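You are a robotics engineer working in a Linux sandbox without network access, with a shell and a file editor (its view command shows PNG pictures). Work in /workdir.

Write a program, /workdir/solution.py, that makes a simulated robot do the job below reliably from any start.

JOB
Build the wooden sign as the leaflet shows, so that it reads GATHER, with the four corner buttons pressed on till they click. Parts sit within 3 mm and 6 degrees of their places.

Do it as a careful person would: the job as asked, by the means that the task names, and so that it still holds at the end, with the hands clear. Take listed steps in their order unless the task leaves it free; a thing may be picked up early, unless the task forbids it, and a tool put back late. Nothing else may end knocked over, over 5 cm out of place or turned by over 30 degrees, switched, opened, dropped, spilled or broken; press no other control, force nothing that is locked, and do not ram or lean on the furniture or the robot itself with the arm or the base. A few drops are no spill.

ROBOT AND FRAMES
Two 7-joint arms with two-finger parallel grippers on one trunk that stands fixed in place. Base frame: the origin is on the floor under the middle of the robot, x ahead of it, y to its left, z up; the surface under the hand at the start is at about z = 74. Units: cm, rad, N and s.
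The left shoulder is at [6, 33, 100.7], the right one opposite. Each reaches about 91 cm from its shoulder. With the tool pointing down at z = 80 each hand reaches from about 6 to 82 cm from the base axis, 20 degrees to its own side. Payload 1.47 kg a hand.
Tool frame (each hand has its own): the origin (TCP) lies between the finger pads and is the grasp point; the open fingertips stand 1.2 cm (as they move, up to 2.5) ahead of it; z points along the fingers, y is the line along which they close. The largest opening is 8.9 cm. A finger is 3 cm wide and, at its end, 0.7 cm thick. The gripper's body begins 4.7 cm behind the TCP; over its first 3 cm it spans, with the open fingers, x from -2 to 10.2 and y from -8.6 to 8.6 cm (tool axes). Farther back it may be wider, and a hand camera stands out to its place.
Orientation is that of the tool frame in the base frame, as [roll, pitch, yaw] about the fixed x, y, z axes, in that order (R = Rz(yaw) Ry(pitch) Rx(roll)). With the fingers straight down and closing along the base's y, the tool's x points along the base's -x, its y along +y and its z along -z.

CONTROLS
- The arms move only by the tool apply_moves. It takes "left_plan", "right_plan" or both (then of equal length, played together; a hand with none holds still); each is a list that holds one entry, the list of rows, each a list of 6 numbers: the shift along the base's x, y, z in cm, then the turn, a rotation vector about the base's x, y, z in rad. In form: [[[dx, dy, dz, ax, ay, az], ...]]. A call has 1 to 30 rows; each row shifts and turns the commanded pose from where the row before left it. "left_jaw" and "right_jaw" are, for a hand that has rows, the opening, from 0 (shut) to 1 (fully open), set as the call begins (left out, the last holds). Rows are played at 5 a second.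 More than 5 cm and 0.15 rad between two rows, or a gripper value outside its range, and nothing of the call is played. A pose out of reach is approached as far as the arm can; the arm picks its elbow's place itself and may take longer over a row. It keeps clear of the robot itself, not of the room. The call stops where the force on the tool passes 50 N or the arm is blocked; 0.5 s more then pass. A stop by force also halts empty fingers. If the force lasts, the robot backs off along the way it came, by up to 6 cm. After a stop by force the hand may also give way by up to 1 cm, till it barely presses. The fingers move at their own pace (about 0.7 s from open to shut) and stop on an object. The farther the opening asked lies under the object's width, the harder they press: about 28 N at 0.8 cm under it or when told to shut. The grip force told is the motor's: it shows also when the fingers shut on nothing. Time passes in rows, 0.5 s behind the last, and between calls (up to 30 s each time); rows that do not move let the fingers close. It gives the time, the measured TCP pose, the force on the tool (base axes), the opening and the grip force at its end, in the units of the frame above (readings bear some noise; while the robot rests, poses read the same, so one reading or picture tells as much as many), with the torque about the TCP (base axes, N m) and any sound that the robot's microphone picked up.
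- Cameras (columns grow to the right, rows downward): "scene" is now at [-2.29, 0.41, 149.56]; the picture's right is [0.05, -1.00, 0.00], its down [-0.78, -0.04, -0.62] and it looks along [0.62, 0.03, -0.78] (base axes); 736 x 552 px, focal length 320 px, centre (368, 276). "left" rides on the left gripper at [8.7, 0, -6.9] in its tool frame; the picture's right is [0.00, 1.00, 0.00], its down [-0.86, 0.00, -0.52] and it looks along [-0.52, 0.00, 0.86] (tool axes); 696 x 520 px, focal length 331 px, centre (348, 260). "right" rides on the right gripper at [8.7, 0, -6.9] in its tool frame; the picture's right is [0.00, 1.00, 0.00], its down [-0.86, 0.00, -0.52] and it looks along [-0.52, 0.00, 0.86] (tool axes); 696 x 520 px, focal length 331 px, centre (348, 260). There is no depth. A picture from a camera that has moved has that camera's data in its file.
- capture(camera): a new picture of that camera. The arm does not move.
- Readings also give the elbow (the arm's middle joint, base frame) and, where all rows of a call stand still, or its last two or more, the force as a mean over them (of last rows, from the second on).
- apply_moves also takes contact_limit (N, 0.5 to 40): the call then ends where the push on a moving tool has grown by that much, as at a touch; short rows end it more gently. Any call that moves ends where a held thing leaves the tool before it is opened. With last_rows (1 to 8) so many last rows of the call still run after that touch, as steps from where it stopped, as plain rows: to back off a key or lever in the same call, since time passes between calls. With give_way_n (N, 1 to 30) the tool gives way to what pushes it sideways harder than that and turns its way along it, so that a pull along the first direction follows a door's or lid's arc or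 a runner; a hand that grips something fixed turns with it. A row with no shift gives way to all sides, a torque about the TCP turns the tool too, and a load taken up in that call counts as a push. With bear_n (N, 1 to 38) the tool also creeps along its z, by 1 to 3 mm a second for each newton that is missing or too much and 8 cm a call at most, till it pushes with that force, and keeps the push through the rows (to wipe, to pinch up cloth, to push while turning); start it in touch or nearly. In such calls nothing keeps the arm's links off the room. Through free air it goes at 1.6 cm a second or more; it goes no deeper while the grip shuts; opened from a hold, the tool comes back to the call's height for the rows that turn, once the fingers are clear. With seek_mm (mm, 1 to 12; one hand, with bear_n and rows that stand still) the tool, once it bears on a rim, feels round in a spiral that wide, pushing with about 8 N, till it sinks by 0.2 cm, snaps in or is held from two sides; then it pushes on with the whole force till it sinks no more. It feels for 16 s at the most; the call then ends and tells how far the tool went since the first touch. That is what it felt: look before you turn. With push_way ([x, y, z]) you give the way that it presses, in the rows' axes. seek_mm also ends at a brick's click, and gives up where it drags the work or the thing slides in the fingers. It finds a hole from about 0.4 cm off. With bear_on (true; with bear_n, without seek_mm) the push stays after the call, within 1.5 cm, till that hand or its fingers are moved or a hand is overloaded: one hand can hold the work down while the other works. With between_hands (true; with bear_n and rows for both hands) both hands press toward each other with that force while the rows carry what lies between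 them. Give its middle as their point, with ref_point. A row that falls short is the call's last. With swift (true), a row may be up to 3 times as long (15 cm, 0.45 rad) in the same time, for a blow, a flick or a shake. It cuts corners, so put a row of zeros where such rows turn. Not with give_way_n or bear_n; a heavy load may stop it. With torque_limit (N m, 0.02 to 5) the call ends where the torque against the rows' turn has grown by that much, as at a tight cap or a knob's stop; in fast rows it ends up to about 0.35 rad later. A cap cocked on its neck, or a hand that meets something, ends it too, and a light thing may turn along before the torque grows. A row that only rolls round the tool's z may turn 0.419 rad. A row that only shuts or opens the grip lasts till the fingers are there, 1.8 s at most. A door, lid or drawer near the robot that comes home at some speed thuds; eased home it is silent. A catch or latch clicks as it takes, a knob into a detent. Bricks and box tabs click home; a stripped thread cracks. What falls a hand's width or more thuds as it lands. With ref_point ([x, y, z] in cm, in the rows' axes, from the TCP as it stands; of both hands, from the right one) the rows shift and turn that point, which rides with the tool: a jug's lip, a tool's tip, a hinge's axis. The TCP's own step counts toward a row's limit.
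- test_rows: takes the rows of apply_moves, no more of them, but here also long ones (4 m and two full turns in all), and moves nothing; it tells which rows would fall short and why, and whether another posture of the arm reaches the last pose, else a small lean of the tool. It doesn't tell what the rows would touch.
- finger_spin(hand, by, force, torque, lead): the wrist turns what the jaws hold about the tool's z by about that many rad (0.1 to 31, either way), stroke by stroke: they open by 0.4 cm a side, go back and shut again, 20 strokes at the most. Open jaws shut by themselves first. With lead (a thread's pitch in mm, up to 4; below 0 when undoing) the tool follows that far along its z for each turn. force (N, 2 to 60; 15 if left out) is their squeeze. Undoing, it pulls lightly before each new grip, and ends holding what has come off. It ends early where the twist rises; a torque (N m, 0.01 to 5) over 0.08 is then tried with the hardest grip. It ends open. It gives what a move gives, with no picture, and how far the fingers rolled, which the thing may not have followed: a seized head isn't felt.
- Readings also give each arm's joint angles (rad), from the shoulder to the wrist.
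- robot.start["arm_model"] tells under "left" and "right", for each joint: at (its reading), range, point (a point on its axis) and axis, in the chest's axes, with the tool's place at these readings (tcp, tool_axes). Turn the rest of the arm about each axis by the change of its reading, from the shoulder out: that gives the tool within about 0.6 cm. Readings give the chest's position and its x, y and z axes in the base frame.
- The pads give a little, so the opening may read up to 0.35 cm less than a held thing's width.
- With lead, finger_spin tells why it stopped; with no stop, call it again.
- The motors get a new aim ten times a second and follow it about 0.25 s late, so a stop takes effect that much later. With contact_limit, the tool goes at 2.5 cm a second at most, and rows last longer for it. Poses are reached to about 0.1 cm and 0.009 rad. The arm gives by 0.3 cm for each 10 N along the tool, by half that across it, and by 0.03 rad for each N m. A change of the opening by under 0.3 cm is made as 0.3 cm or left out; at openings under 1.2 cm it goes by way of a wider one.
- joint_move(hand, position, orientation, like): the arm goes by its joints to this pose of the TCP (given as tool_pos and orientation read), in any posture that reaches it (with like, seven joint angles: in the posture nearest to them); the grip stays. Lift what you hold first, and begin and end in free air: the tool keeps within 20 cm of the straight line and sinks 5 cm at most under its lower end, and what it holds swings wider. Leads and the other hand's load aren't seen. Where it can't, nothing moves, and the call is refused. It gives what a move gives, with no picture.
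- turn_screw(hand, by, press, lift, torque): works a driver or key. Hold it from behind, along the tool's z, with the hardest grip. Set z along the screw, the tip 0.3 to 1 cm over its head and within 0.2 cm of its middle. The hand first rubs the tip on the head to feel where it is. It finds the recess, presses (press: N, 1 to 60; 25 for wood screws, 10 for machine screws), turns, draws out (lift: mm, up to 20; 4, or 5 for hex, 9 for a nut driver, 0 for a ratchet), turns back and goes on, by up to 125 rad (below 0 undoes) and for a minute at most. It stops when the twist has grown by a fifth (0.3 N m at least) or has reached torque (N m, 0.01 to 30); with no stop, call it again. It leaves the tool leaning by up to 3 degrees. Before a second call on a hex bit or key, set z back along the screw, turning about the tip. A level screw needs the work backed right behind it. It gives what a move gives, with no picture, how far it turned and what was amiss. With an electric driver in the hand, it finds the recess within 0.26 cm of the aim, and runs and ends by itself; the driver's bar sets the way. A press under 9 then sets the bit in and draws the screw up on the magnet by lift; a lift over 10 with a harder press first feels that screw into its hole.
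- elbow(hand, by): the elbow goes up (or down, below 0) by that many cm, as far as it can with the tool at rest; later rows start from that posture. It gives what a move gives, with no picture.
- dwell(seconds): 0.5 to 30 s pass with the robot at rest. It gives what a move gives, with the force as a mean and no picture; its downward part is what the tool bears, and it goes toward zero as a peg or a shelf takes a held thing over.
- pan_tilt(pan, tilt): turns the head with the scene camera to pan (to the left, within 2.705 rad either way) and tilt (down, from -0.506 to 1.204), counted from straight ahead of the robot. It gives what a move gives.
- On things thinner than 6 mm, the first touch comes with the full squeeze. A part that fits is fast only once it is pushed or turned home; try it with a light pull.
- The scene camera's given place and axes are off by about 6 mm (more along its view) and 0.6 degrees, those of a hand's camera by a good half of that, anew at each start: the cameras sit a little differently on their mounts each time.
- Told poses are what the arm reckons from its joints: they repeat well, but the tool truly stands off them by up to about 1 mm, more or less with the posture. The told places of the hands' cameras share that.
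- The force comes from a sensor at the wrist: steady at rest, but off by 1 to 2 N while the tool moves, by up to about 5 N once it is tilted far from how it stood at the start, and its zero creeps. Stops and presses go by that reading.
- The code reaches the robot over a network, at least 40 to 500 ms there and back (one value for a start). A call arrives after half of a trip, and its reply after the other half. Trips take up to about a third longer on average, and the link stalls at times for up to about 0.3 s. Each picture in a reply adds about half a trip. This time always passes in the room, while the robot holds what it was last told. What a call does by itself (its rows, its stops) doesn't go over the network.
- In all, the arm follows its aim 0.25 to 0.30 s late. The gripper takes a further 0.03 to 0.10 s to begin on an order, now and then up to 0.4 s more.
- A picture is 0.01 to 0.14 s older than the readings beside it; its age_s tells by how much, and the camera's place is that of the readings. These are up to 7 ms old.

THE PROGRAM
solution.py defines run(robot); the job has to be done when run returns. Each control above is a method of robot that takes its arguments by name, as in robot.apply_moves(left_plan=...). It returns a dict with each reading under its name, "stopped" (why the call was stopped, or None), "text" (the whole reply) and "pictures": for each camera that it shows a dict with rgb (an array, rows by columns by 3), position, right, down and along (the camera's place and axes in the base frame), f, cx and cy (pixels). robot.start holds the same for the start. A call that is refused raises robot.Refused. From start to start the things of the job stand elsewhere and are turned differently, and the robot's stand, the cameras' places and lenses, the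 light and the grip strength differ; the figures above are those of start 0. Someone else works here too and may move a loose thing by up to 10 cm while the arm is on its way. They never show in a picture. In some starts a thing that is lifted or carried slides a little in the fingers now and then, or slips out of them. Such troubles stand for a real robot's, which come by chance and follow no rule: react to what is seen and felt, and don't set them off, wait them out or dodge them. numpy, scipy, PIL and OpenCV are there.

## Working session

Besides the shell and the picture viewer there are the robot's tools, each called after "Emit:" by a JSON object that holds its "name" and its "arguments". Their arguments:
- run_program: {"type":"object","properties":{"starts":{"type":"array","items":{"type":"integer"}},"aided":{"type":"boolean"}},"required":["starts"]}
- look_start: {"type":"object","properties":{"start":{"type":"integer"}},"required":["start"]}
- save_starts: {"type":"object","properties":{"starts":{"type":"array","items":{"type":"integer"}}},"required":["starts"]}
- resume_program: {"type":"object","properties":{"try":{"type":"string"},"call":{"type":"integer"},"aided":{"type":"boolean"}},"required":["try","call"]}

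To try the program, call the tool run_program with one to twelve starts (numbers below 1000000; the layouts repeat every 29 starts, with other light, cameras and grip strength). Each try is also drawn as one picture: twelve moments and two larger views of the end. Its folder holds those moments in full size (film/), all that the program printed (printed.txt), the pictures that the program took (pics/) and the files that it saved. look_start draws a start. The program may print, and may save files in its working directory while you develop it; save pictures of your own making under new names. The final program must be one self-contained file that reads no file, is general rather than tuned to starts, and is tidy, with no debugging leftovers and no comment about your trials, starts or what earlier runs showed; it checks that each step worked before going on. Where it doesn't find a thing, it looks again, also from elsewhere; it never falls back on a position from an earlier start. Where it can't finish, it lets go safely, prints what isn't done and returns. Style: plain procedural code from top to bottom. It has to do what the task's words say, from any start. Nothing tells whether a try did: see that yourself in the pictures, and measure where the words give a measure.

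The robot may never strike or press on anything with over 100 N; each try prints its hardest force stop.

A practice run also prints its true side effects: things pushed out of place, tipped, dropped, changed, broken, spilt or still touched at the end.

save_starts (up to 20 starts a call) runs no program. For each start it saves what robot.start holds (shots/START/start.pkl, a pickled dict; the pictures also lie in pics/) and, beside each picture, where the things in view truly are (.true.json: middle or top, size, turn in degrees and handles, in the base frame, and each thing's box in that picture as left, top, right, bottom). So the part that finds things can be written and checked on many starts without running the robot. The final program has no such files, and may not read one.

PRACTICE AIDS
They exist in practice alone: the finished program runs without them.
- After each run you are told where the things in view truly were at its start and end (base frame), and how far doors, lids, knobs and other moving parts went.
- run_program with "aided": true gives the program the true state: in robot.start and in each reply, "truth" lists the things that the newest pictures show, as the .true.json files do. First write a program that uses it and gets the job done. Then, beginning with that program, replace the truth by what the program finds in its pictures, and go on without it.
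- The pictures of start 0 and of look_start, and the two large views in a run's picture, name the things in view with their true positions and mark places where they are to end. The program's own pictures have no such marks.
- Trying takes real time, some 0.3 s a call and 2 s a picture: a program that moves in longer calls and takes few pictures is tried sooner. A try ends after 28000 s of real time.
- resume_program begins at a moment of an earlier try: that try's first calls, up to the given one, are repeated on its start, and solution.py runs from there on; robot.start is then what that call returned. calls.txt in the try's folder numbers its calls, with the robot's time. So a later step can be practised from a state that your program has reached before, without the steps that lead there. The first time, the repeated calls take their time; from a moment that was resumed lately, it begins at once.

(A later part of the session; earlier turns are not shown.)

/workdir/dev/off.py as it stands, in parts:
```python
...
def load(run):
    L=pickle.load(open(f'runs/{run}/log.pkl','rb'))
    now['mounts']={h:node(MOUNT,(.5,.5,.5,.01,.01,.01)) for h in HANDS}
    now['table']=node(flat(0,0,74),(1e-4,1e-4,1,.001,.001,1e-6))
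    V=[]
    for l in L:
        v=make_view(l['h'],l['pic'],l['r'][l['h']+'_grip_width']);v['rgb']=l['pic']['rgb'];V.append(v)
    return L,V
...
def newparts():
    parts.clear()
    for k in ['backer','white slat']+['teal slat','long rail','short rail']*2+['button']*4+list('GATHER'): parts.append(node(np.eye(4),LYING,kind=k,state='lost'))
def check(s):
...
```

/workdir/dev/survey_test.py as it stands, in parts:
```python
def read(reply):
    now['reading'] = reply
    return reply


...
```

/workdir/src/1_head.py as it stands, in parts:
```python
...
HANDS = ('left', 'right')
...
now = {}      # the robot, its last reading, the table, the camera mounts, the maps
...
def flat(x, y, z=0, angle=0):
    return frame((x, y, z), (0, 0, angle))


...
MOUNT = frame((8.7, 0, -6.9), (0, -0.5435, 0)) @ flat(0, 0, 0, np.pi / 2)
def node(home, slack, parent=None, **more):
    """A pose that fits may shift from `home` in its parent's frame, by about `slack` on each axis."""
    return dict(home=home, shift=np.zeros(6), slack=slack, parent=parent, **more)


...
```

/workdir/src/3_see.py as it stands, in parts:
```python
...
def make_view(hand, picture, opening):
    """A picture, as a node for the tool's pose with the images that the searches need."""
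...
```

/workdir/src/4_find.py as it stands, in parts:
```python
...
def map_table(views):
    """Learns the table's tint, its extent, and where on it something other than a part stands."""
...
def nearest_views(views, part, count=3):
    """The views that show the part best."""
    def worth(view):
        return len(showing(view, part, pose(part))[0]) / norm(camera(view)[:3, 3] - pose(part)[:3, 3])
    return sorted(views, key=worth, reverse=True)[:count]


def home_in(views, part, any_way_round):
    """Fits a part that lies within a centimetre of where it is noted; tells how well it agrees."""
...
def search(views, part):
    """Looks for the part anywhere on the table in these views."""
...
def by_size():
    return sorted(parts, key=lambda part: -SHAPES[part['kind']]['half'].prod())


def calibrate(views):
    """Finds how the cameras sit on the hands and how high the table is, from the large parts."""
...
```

```bash
cd /workdir; cat > dev/t4.py <<'E'
exec(open('dev/off.py').read())
import resource
run=sys.argv[1]
now['mounts']={h:node(MOUNT,(.5,.5,.5,.01,.01,.01)) for h in HANDS}
now['table']=node(flat(0,0,74),(1e-4,1e-4,1,.001,.001,1e-6))
fs=[f for f in sorted(glob.glob(f'runs/{run}/pics/*.json')) if '/000_' not in f][:16]
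V=[]
for i,f in enumerate(fs):
    j=json.load(open(f)); j['rgb']=cv2.imread(f[:-4]+'png')[...,::-1]
    V.append(make_view('left' if 'left' in f else 'right',j,8.89))
newparts()
t=time.process_time()
def lap(s):
    global t
    print(s,'%.1f'%(time.process_time()-t),resource.getrusage(0).ru_maxrss//1024,'MB',flush=True);t=time.process_time()
print(len(V));map_table(V);lap('map');calibrate(V);lap('cal')
for p in by_size():
    if p['state']=='loose': r=home_in(nearest_views(V,p),p,False)
    else: r=search(V,p)
    lap((p['kind'],r))
print(check(int(run.split('start')[1])))
E
timeout 500 python dev/t4.py 016_start0; ls -la --time-style=full-iso runs/016_start0/{v000.png,v015.png,calls.txt,dbg.txt} runs/016_start4/{v000.png,calls.txt}
```

```text
16
map 0.8 331 MB
cal 10.3 418 MB
('backer', np.float64(0.8814726786995865)) 0.1 418 MB
('white slat', np.float64(0.9308956268380251)) 0.1 418 MB
('teal slat', np.float64(0.9497597632807808)) 0.1 418 MB
('teal slat', np.float64(0.9839266930716434)) 0.1 418 MB
('long rail', np.float64(0.8129602830241955)) 0.1 418 MB
('long rail', np.float64(0.7702969117822365)) 0.1 418 MB
('short rail', np.float64(0.9269854898419375)) 0.1 418 MB
('short rail', np.float64(0.8594923224215683)) 0.1 418 MB
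('G', True) 0.9 418 MB
('A', True) 1.0 418 MB
('T', True) 0.9 418 MB
('H', True) 1.1 418 MB
('E', True) 1.0 418 MB
('R', True) 0.9 418 MB
('button', True) 0.5 418 MB
('button', True) 0.5 418 MB
('button', True) 0.5 418 MB
('button', True) 0.5 418 MB
['button [ 73.4 -46.8] d19.99 a0', 'button [ 57.5 -45. ] d26.34 a0']
-rw-r--r-- 1 agent agent    845 1970-01-01 00:00:00.000000000 +0000 runs/016_start0/calls.txt
-rw-r--r-- 1 agent agent      0 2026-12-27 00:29:34.946851405 +0000 runs/016_start0/dbg.txt
-rw-r--r-- 1 agent agent 574470 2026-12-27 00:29:40.226851179 +0000 runs/016_start0/v000.png
-rw-r--r-- 1 agent agent 531985 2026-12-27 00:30:07.570850011 +0000 runs/016_start0/v015.png
-rw-r--r-- 1 agent agent  19524 1970-01-01 00:00:00.000000000 +0000 runs/016_start4/calls.txt
-rw-r--r-- 1 agent agent 488737 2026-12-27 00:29:53.454850614 +0000 runs/016_start4/v000.png
```

```bash
cd /workdir; grep -n "" runs/016_start8/dbg.txt | sed -n '226,230p;238,244p' | cut -c1-220; python dev/show.py 016_start8 216 217 28 29
```

```text
226: 1215 #689 PICK T right [ 90.074 -30.521  -1.269] hold [-0.878  0.     3.111] tilt 0.90 askew True cost 4.8 0.0 open 7.2 [44. -3.  0.] None
227: 1219 #691   home_in T v [216] 0.96 [ 90.133 -30.544  -1.273]
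228: 1226 #695   play right 7 [ 0.  0. -2.  0.  0.  0.] {'contact_limit': 6} z 77.15 F [-0.7, 0.6, 0.0] T [-0.03, -0.05, -0.03] w 7.16 
229: 1231 #699 PICK FAILED T 7.16 [0.208, 1.267, -0.375, 1.033, -0.546, 0.028, 1.023]
230: 1231 #699 TIDY T loose
238: 1325 #759   home_in backer v [234, 230, 235] 0.08 [57.183 -3.271 -1.596]
239: 1325 #759   home_in T v [233, 234, 228] 0.13 [ 90.518 -29.684  -1.545]
240: 1325 #759   search backer False [57.183 -3.271 -1.596]
241: 1325 #759   search T True [ 90.738 -30.269  -1.162]
242: 1376 #787   search backer False [57.183 -3.271 -1.596]
243: 1406 #807   search backer False [57.183 -3.271 -1.596]
244: 1455 #835   search backer False [57.183 -3.271 -1.596]
```

View /tmp/o.png

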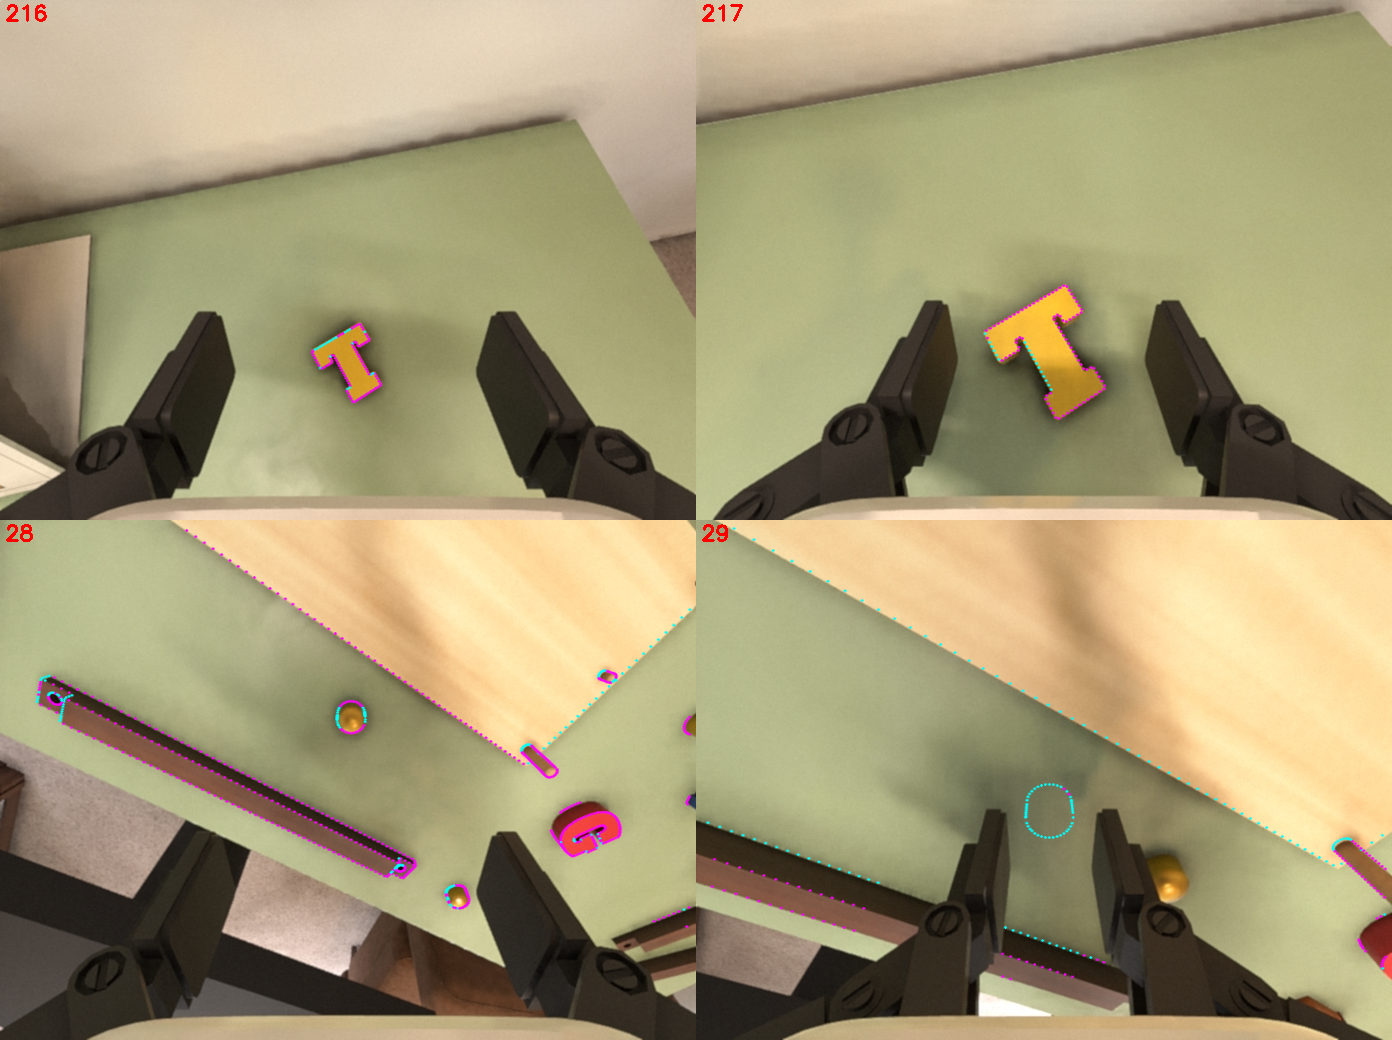

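```bash
cd /workdir; for f in runs/01[2-6]_*/dbg.txt; do grep -H -B2 -A7 "left the tool" $f | grep -v "study\|TRAVEL SHORT" | grep "PICK \|SLIP\|left the tool\|search\|SOUND\|picked" | cut -c6-190; done | grep -v start27 | head -70
```

```text
012_start47/dbg.txt: 1806 #1187   play left 5 [0.  0.  6.2 0.  0.  0. ] {} z 82.02 F [0.5, -0.5, -0.2] T [0.11, 0.06, -0.04] w 0.0 stopped in row 5 (left hand): the held thing left the 
012_start47/dbg.txt- 1806 #1187 PICK FAILED teal slat 0.0 [0.073, 0.422, 0.0, 1.927, 0.005, 0.794, 0.07]
012_start47/dbg.txt- 1843 #1212   search teal slat True [60.977 29.006 -3.134]
012_start47/dbg.txt- 1843 #1212 PICK teal slat left [60.977 29.006 -3.134] hold [0.    0.    2.661] tilt 0.00 askew False cost 0.0 0.0 open 6.1 False 0.7
012_start47/dbg.txt- 1860 #1221   picked teal slat 4.91 [0.073, 0.435, 0.0, 1.88, 0.005, 0.829, 0.075]
012_start47/dbg.txt: 1866 #1224   play left 14 [  0.05  -30.573  -0.022   0.001  -0.004  -1.416] {} z 82.84 F [0.1, -0.8, -0.3] T [0.14, 0.04, -0.04] w 0.0 stopped in row 15 (left hand)
012_start47/dbg.txt- 1905 #1249   search teal slat False [60.95  28.93  -3.135]
012_start47/dbg.txt- 1956 #1277   search teal slat False [60.95  28.93  -3.135]
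012_start47/dbg.txt- 1986 #1297   search teal slat False [60.95  28.93  -3.135]
012_start47/dbg.txt- 2037 #1325   search teal slat False [60.95  28.93  -3.135]
012_start47/dbg.txt- 2037 #1325 PICK teal slat left [65.035 17.993 -0.002] hold [-1.     0.     2.661] tilt 0.00 askew False cost 0.1 0.0 open 6.1 False 0.7
013_start1/dbg.txt:  131 #51   play left 5 [0.  0.  6.2 0.  0.  0. ] {} z 82.26 F [-0.1, 0.3, 0.3] T [-0.04, -0.01, -0.01] w 0.0 stopped in row 5 (left hand): the held thing left the to
013_start1/dbg.txt-  131 #51 PICK FAILED long rail 0.0 [0.552, 0.316, 0.129, 2.087, -0.066, 0.742, -0.949]
013_start1/dbg.txt-  172 #76   search long rail True [45.829  1.507  1.467]
013_start1/dbg.txt-  172 #76 PICK long rail left [45.829  1.507  1.467] hold [0.    0.    2.998] tilt 0.00 askew False cost 0.0 0.0 open 3.2 [62.    52.     3.142] None
013_start1/dbg.txt-  190 #85   picked long rail 2.01 [0.545, 0.307, 0.133, 2.07, -0.058, 0.768, -0.965]
013_start1/dbg.txt- 1495 #901   picked R 4.6 [-0.072, 0.625, -0.23, 1.587, 0.171, 0.948, -1.063]
013_start1/dbg.txt: 1502 #904   play right 22 [-6.847 33.931 -0.158  0.004  0.002 -2.278] {} z 82.95 F [0.0, -0.1, -0.8] T [0.01, 0.0, 0.0] w 0.0 stopped in row 11 (right hand): the hel
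013_start1/dbg.txt- 1541 #929   search R True [ 53.748 -31.37   -0.159]
013_start1/dbg.txt- 1541 #929 PICK R right [ 53.748 -31.37   -0.159] hold [0.    0.    2.811] tilt 0.00 askew False cost 0.0 0.0 open 5.8 False 0
013_start1/dbg.txt- 1557 #938   picked R 4.6 [0.037, 0.223, -0.003, 2.192, -0.002, 0.724, 0.187]
013_start47/dbg.txt: 1494 #889   play right 2 [-0.978  3.971 -0.089  0.002  0.     0.002] {} z 83.06 F [0.2, -0.2, 0.1] T [0.04, 0.03, 0.03] w 0.0 stopped in row 1 (right hand): the hel
013_start47/dbg.txt- 1531 #914   search E True [ 46.864 -16.419  -2.306]
013_start47/dbg.txt- 1531 #914 PICK E right [ 46.864 -16.419  -2.306] hold [0.    0.    2.811] tilt 0.00 askew False cost 0.0 0.0 open 5.8 False 0
013_start47/dbg.txt- 1547 #923   picked E 4.61 [0.325, 0.124, 0.063, 2.327, -0.019, 0.693, -0.433]
013_start7/dbg.txt:  844 #563   play right 5 [0.  0.  6.2 0.  0.  0. ] {} z 83.17 F [-0.1, 0.3, 0.0] T [-0.03, -0.01, -0.02] w 0.0 stopped in row 7 (right hand): the held thing left the
013_start7/dbg.txt-  844 #563 PICK FAILED short rail 0.0 [0.129, 0.785, 0.033, 1.292, -0.026, 1.063, 0.157]
016_start11/dbg.txt-  165 #73   picked long rail 2.0 [0.532, 0.595, 0.215, 1.63, -0.148, 0.932, -0.763]
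016_start11/dbg.txt-  166 #74   SLIP ['long rail'] [52.98, -2.91, 83.12]
016_start11/dbg.txt:  166 #74   play right 14 [  4.309 -31.14   -0.108   0.002   0.     -1.432] {} z 83.12 F [0.7, -0.4, -0.2] T [0.01, 0.08, -0.01] w 0.0 stopped in row 5 (right hand):
016_start11/dbg.txt-  203 #99   search long rail True [52.518  1.635  1.338]
016_start11/dbg.txt-  203 #99 PICK long rail right [52.518  1.635  1.338] hold [0.    0.    2.998] tilt 0.00 askew False cost 0.0 0.0 open 3.2 [ 60. -47.  -0.] None
016_start11/dbg.txt-  220 #108   picked long rail 2.0 [0.463, 0.52, 0.202, 1.751, -0.122, 0.878, -0.627]
016_start12/dbg.txt- 1415 #816   SLIP ['E'] [66.25, -22.55, 83.36]
016_start12/dbg.txt: 1415 #816   play right 9 [-0.246 -1.74   0.112  0.004  0.011  0.921] {} z 83.36 F [2.5, -0.4, -0.1] T [0.02, 0.21, 0.08] w 0.0 stopped in row 6 (right hand): the he
016_start12/dbg.txt- 1452 #841   search E True [ 66.957 -21.812  -0.273]
016_start12/dbg.txt- 1452 #841 PICK E right [ 66.957 -21.812  -0.273] hold [0.    0.    2.811] tilt 0.00 askew False cost 0.0 0.0 open 5.8 False 0
016_start12/dbg.txt- 1469 #850   picked E 4.6 [0.126, 0.649, 0.072, 1.534, -0.058, 0.956, 0.49]
```

```bash
cd /workdir; for f in runs/01[2-6]_*/dbg.txt; do grep -H "TIDY\|search" $f | cut -c6-120 | awk '{printf "%s | ", $0} END {print ""}' | sed 's/0[0-9][0-9]_start[0-9]*\/dbg.txt://2g' | cut -c1-600; done
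```

```text
012_start2/dbg.txt:  187 #91   search backer True [59.576 -4.289  1.586] |   387 #232 TIDY teal slat held |   861 #563 TIDY button held |   938 #611 TIDY button held |  1000 #647 TIDY button loose |  1108 #726 TIDY button held |  1198 #786 TIDY button held |  1264 #821   search button True [46.124 11.05   0.825] |  1292 #834 TIDY button held |  1408 #913 TIDY button held |  1531 #1000 TIDY button held |  1592 #1036 TIDY button loose |  1690 #1109 TIDY button held | 
012_start47/dbg.txt:  149 #66 TIDY button loose |   189 #92 TIDY button loose |   230 #118 TIDY button loose |   271 #144 TIDY button loose |   312 #170 TIDY button loose |   393 #218 TIDY button loose |   433 #244 TIDY button loose |   474 #270 TIDY button loose |   514 #296 TIDY button loose |   808 #491 TIDY teal slat held |   966 #602 TIDY teal slat held |  1116 #707 TIDY teal slat held |  1268 #810 TIDY teal slat held |  1415 #911 TIDY teal slat held |  1569 #1021 TIDY teal slat held |  1731 #1142 TIDY teal slat held |  1806 #1187 TIDY teal slat held |  1843 #1212   search teal slat True 
013_start1/dbg.txt:  131 #51 TIDY long rail held |   172 #76   search long rail True [45.829  1.507  1.467] |  1502 #904 TIDY R held |  1541 #929   search R True [ 53.748 -31.37   -0.159] | 
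013_start13/dbg.txt:  684 #494   search short rail True [64.013 -7.003  1.299] |   777 #578 TIDY short rail held |   926 #690 TIDY short rail held |  1068 #809 TIDY button held |  1116 #843   search button True [44.044 20.969  0.113] | 
013_start2/dbg.txt:  217 #102 TIDY white slat loose |   253 #127   search white slat True [68.903 30.484 -0.012] |   889 #554 TIDY button loose |   929 #580 TIDY button loose |   970 #606 TIDY button loose | 
013_start3/dbg.txt:  801 #547 TIDY button loose | 
013_start47/dbg.txt:  250 #119   search button True [ 46.98  -31.087   0.571] |   541 #306 TIDY long rail held |   784 #460   search short rail True [ 67.087 -43.016   1.306] |   884 #526 TIDY short rail held |  1472 #880 TIDY E held |  1531 #914   search E True [ 46.864 -16.419  -2.306] | 
013_start7/dbg.txt:  777 #519 TIDY short rail held |   844 #563 TIDY short rail held |   880 #588   search short rail False [ 50.352 -54.6    -0.001] |   927 #616   search short rail False [ 51.332 -54.616   0.005] |   955 #636   search short rail False [ 50.33  -54.567  -0.009] |  1003 #664   search short rail False [ 51.164 -54.61    0.003] | 


016_start11/dbg.txt:  166 #74 TIDY long rail held |   203 #99   search long rail True [52.518  1.635  1.338] | 
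016_start12/dbg.txt: 1202 #683 TIDY E loose |  1250 #714 TIDY E loose |  1299 #745 TIDY E loose |  1348 #776 TIDY E loose |  1413 #815 TIDY E held |  1452 #841   search E True [ 66.957 -21.812  -0.273] | 

016_start24/dbg.txt:  234 #90 TIDY E loose |   283 #115   search E True [ 60.051 -12.959   2.262] |   948 #444   search short rail True [48.142 17.675  0.021] |   964 #448 TIDY short rail loose |  1009 #472   search short rail True [ 63.819 -13.613   1.963] | 
016_start27/dbg.txt:  239 #111 TIDY button loose |   382 #193   search button True [ 59.992 -25.006   0.744] |   762 #428   search short rail True [65.796 14.02   0.005] |   866 #487   search short rail True [ 69.156 -17.12    1.69 ] |  1096 #616 TIDY button loose |  1141 #644 TIDY button loose |  1186 #672 TIDY button loose |  1231 #700 TIDY button loose |  1277 #728 TIDY button loose |  1322 #756 TIDY button loose |  1364 #784 TIDY button loose |  1410 #812 TIDY button loose |  1456 #840 TIDY button loose |  1501 #868 TIDY button loose | 

016_start5/dbg.txt:  839 #481 TIDY G loose |   874 #506   search G True [ 61.821 -23.307   0.732] |  1168 #677   search R True [ 67.961 -33.187  -0.68 ] | 
016_start6/dbg.txt:  758 #393   search short rail True [ 66.307 -17.759   0.779] |  1220 #627   search T True [ 46.239 -17.852   1.207] | 
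016_start8/dbg.txt:  157 #66 TIDY button loose |   200 #94 TIDY button loose |   238 #119   search button True [54.938 -7.889  0.494] |   814 #461   search short rail True [ 71.073 -11.016   1.563] |  1231 #699 TIDY T loose |  1269 #724   search T True [ 90.367 -30.629  -1.787] |  1286 #734 TIDY T loose |  1325 #759   search backer False [57.183 -3.271 -1.596] |  1325 #759   search T True [ 90.738 -30.269  -1.162] |  1376 #787   search backer False [57.183 -3.271 -1.596] |  1406 #807   search backer False [57.183 -3.271 -1.596] |  1455 #835   search backer False [57.183 -3.271 -1.596] |  1473 
016_start9/dbg.txt:  799 #434   search short rail True [ 67.984 -39.112   2.612] | 
```

```bash
cd /workdir; python - <<'E'
import glob,re,collections,numpy as np
S=collections.defaultdict(list)
for f in glob.glob('runs/016_*/dbg.txt'):
    k=None
    for l in open(f):
        m=re.search(r'PICK (.*?) (left|right) ',l)
        if m: k=m.group(1)
        m=re.search(r'study (\w+).*agree ([\d.]+) ([\d.]+)',l)
        if m: S[k].append((float(m.group(2)),float(m.group(3))))
for k,v in S.items():
    v=np.array(v);print(k,len(v),'part',np.percentile(v[:,0],[0,2,10,50]).round(2),'sign',np.percentile(v[:,1],[0,2,10,50]).round(2))
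H=collections.defaultdict(list)
for f in glob.glob('runs/016_*/dbg.txt'):
    for l in open(f):
        m=re.search(r'home_in (.*?) v \[(\d+)\] ([\d.]+)',l)
        if m: H[m.group(1)].append(float(m.group(3)))
for k,v in H.items(): print(k,len(v),np.sort(v)[:6],np.median(v))
E
grep -h "contact_limit': 4" runs/016_start{4,5,6}/dbg.txt | cut -c1-200 | head -5; grep -h "contact_limit': 5" runs/016_start{4,5}/dbg.txt | cut -c1-200 | head -4; grep -h "FAILED" runs/016_start{24,5}/dbg.txt -B3 | cut -c1-230
```

```text
white slat 70 part [0.79 0.8  0.82 0.87] sign [0.86 0.87 0.9  0.92]
teal slat 157 part [0.74 0.76 0.78 0.86] sign [0.72 0.74 0.81 0.9 ]
long rail 147 part [0.68 0.7  0.75 0.83] sign [0.79 0.81 0.85 0.9 ]
short rail 166 part [0.47 0.58 0.64 0.82] sign [0.61 0.76 0.8  0.88]
button 284 part [0.59 0.65 0.71 0.79] sign [0.65 0.71 0.76 0.86]
G 62 part [0.63 0.63 0.68 0.74] sign [0.73 0.78 0.81 0.88]
A 67 part [0.76 0.77 0.82 0.88] sign [0.86 0.87 0.89 0.92]
T 57 part [0.74 0.75 0.77 0.86] sign [0.9  0.91 0.93 0.95]
H 56 part [0.74 0.77 0.84 0.88] sign [0.9  0.91 0.92 0.94]
E 60 part [0.77 0.77 0.81 0.88] sign [0.82 0.83 0.85 0.9 ]
R 64 part [0.76 0.78 0.8  0.87] sign [0.78 0.8  0.83 0.87]
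long rail 59 [0.62 0.64 0.65 0.65 0.65 0.66] 0.71
button 64 [0.4  0.46 0.47 0.47 0.48 0.52] 0.76
backer 11 [0.78 0.83 0.84 0.88 0.9  0.91] 0.91
white slat 11 [0.94 0.95 0.96 0.96 0.96 0.97] 0.97
teal slat 24 [0.87 0.88 0.88 0.88 0.89 0.89] 0.89
short rail 41 [0.02 0.52 0.69 0.69 0.72 0.73] 0.88
G 15 [0.83 0.88 0.89 0.89 0.89 0.89] 0.94
A 14 [0.83 0.85 0.85 0.85 0.87 0.87] 0.87
T 16 [0.81 0.86 0.89 0.89 0.9  0.9 ] 0.905
H 11 [0.84 0.86 0.89 0.89 0.9  0.9 ] 0.9
E 17 [0.74 0.83 0.83 0.86 0.89 0.89] 0.92
R 13 [0.88 0.89 0.89 0.9  0.91 0.92] 0.92
  130 #56   play right 6 [ 0.   0.  -0.6  0.   0.   0. ] {'contact_limit': 4} z 76.83 F [0.3, 0.4, 1.1] T [0.13, -0.27, -0.01] w 2.0 
  167 #78   play right 6 [ 0.   0.  -0.6  0.   0.   0. ] {'contact_limit': 4} z 76.89 F [-0.8, 0.1, 1.8] T [-0.04, 0.19, -0.01] w 2.0 stopped in row 8 (right hand): the force on the tool changed by as
  203 #100   play right 6 [ 0.   0.  -0.6  0.   0.   0. ] {'contact_limit': 4} z 76.92 F [0.0, 0.2, 2.8] T [-0.05, 0.2, -0.01] w 2.0 
  240 #122   play right 6 [ 0.   0.  -0.6  0.   0.   0. ] {'contact_limit': 4} z 76.73 F [0.1, 0.2, 0.7] T [-0.02, 0.01, 0.01] w 4.6 stopped in row 6 (right hand): the force on the tool changed by as 
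  276 #143   play right 6 [ 0.   0.  -0.6  0.   0.   0. ] {'contact_limit': 4} z 76.63 F [-0.1, 0.3, 0.4] T [-0.05, 0.0, 0.01] w 4.6 stopped in row 8 (right hand): the force on the tool changed by as 
  128 #55   play right 15 [ 0.   0.  -5.7  0.   0.   0. ] {'contact_limit': 5} z 77.32 F [0.1, -0.2, -0.4] T [0.03, 0.0, 0.0] w 2.0 
  164 #77   play right 15 [ 0.   0.  -5.8  0.   0.   0. ] {'contact_limit': 5} z 77.3 F [0.0, 0.0, -0.6] T [0.01, 0.01, 0.0] w 2.0 
  201 #99   play right 15 [ 0.   0.  -5.9  0.   0.   0. ] {'contact_limit': 5} z 77.3 F [0.2, 0.2, -0.1] T [-0.02, 0.04, 0.0] w 2.0 
  238 #121   play right 15 [ 0.   0.  -5.7  0.   0.   0. ] {'contact_limit': 5} z 77.11 F [0.2, 0.2, -0.2] T [-0.04, 0.02, 0.0] w 4.6 
  220 #84   put_down long rail True
  226 #86 PICK E right [ 54.838 -13.335   2.259] hold [0.    0.    2.811] tilt 0.00 askew False cost 0.0 0.0 open 5.8 [ 63.    -27.      0.916] None
  231 #88   home_in E v [22] 0.89 [ 54.824 -13.312   2.261]
  234 #90 PICK FAILED E 5.81 [0.506, 0.447, -0.131, 2.009, 0.093, 0.691, -1.943]
--
  948 #444   put_down short rail True
  957 #446 PICK short rail left [48.142 17.675  0.021] hold [-5.025  0.     3.228] tilt 0.90 askew True cost 5.4 9.4 open 8.9 [63.    -9.    -1.702] None
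  964 #448   home_in short rail v [135] 0.02 [49.006 17.213  0.02 ]
  964 #448 PICK FAILED short rail 8.89 [1.311, -0.815, -1.295, 2.911, 0.07, -0.005, -1.173]
--
  826 #475   put_on button True
  834 #477 PICK G right [ 54.479 -28.052   0.608] hold [0.    0.    2.811] tilt 0.00 askew False cost 0.0 0.0 open 5.8 False 0
  836 #479   home_in G v [141] 0.89 [ 54.508 -28.054   0.611]
  839 #481 PICK FAILED G 5.76 [0.182, 0.339, -0.082, 2.175, 0.045, 0.63, -0.541]
```

```bash
cd /workdir; grep -n -v "study\|  play" runs/016_start24/dbg.txt | sed -n '1,2p;/ 8[5-9][0-9] #\| 9[0-9][0-9] #\|10[0-9][0-9] #/p' | cut -c1-230; grep -h "DRAWN" runs/016_start24/dbg.txt;  grep -c "PICK .*\] None" runs/016_*/dbg.txt; grep -h "PICK short.*\] None" runs/016_*/dbg.txt | cut -c1-220
```

```text
1:  104 #42 SURVEY [ 0.    -0.001  1.    73.926] [array([-0.18 , -0.052, -0.155,  0.004, -0.006, -0.006]), array([ 0.127, -0.031, -0.055,  0.007, -0.003, -0.007])] []
2:  104 #42 SITE [49.     0.    -1.571] [64.137  8.499 -1.668] ['long rail', 'long rail', 'E']
104:  852 #400   picked short rail 1.99 [0.101, 0.712, 0.075, 1.421, -0.059, 1.016, 0.756]
113:  895 #421   put_on short rail True
114:  904 #424 PICK short rail right [ 90.101 -21.036   1.614] hold [-1.025  0.     3.228] tilt 0.90 askew True cost 5.4 0.0 open 8.9 [ 64.    -14.      1.963] None
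115:  908 #426   home_in short rail v [132] 0.93 [ 90.112 -21.021   1.614]
117:  924 #433   picked short rail 1.99 [-0.075, 1.173, 0.358, 0.986, 0.586, 0.29, -1.143]
120:  948 #444   home_in short rail v [134] 0.52 [48.142 17.675  0.021]
121:  948 #444   search short rail True [48.142 17.675  0.021]
122:  948 #444   put_down short rail True
123:  957 #446 PICK short rail left [48.142 17.675  0.021] hold [-5.025  0.     3.228] tilt 0.90 askew True cost 5.4 9.4 open 8.9 [63.    -9.    -1.702] None
124:  964 #448   home_in short rail v [135] 0.02 [49.006 17.213  0.02 ]
125:  964 #448 PICK FAILED short rail 8.89 [1.311, -0.815, -1.295, 2.911, 0.07, -0.005, -1.173]
126:  964 #448 TIDY short rail loose
127: 1009 #472   home_in short rail v [139, 136, 138] 0.11 [49.245 16.909  0.025]
128: 1009 #472   search short rail True [ 63.819 -13.613   1.963]
129: 1009 #472 PICK short rail right [ 63.819 -13.613   1.963] hold [2.    0.    2.998] tilt 0.00 askew False cost 0.3 0.0 open 3.2 False 0
130: 1016 #474   home_in short rail v [144] 0.91 [ 63.8   -13.616   1.964]
132: 1030 #481   picked short rail 1.99 [0.374, 0.614, -0.021, 1.587, 0.017, 0.942, -1.62]
139: 1069 #498   put_on short rail True
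140: 1077 #501 PICK button right [ 71.038 -41.211   0.825] hold [0.    0.    2.998] tilt 0.00 askew False cost 0.0 0.0 open 3.2 False 0
141: 1081 #503   home_in button v [151] 0.74 [ 71.001 -41.194   0.481]
143: 1095 #510   picked button 1.95 [0.068, 0.791, -0.281, 1.316, 0.225, 1.059, -0.312]
  374 #152 DRAWN [48.987  0.098 -1.566]
runs/016_start0/dbg.txt:0
runs/016_start10/dbg.txt:1
runs/016_start11/dbg.txt:4
runs/016_start12/dbg.txt:7
runs/016_start14/dbg.txt:5
runs/016_start24/dbg.txt:6
runs/016_start27/dbg.txt:17
runs/016_start4/dbg.txt:6
runs/016_start5/dbg.txt:2
runs/016_start6/dbg.txt:4
runs/016_start8/dbg.txt:10
runs/016_start9/dbg.txt:5
  149 #63 PICK short rail right [65.748 -9.189  0.026] hold [0.    0.    2.998] tilt 0.00 askew False cost 0.0 0.0 open 3.2 [ 68.    -35.      0.654] None
  904 #424 PICK short rail right [ 90.101 -21.036   1.614] hold [-1.025  0.     3.228] tilt 0.90 askew True cost 5.4 0.0 open 8.9 [ 64.    -14.      1.963] None
  957 #446 PICK short rail left [48.142 17.675  0.021] hold [-5.025  0.     3.228] tilt 0.90 askew True cost 5.4 9.4 open 8.9 [63.    -9.    -1.702] None
  724 #408 PICK short rail right [ 92.688 -32.039   1.861] hold [ 1.025 -0.     3.228] tilt 0.90 askew True cost 5.8 0.0 open 8.9 [65.    14.     3.142] None
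  829 #467 PICK short rail right [82.523 -2.521  1.52 ] hold [-0.65   0.     3.377] tilt 0.70 askew True cost 4.2 0.0 open 6.3 [ 69.    -17.      1.702] None
  177 #86 PICK short rail right [66.489 -5.335  0.025] hold [0.    0.    2.998] tilt 0.00 askew False cost 0.0 0.0 open 3.2 [ 71.    -37.      0.393] None
  720 #373 PICK short rail right [ 88.039 -25.922   1.436] hold [-0.65   0.     3.377] tilt 0.70 askew True cost 4.4 0.0 open 8.9 [ 66.    -18.      0.785] None
  778 #441 PICK short rail right [ 79.107 -16.92    1.497] hold [-0.444  0.     3.412] tilt 0.50 askew True cost 3.4 0.0 open 3.9 [ 71.    -11.      1.571] None
  194 #85 PICK short rail right [71.578 -9.254 -0.025] hold [-2.     0.     2.998] tilt 0.00 askew False cost 0.3 0.0 open 3.2 [ 66.    -35.      0.393] None
  763 #414 PICK short rail right [ 82.965 -20.186   1.89 ] hold [ 0.444 -0.     3.412] tilt 0.50 askew True cost 3.8 0.0 open 6.3 [ 68.    -39.      2.618] None
```

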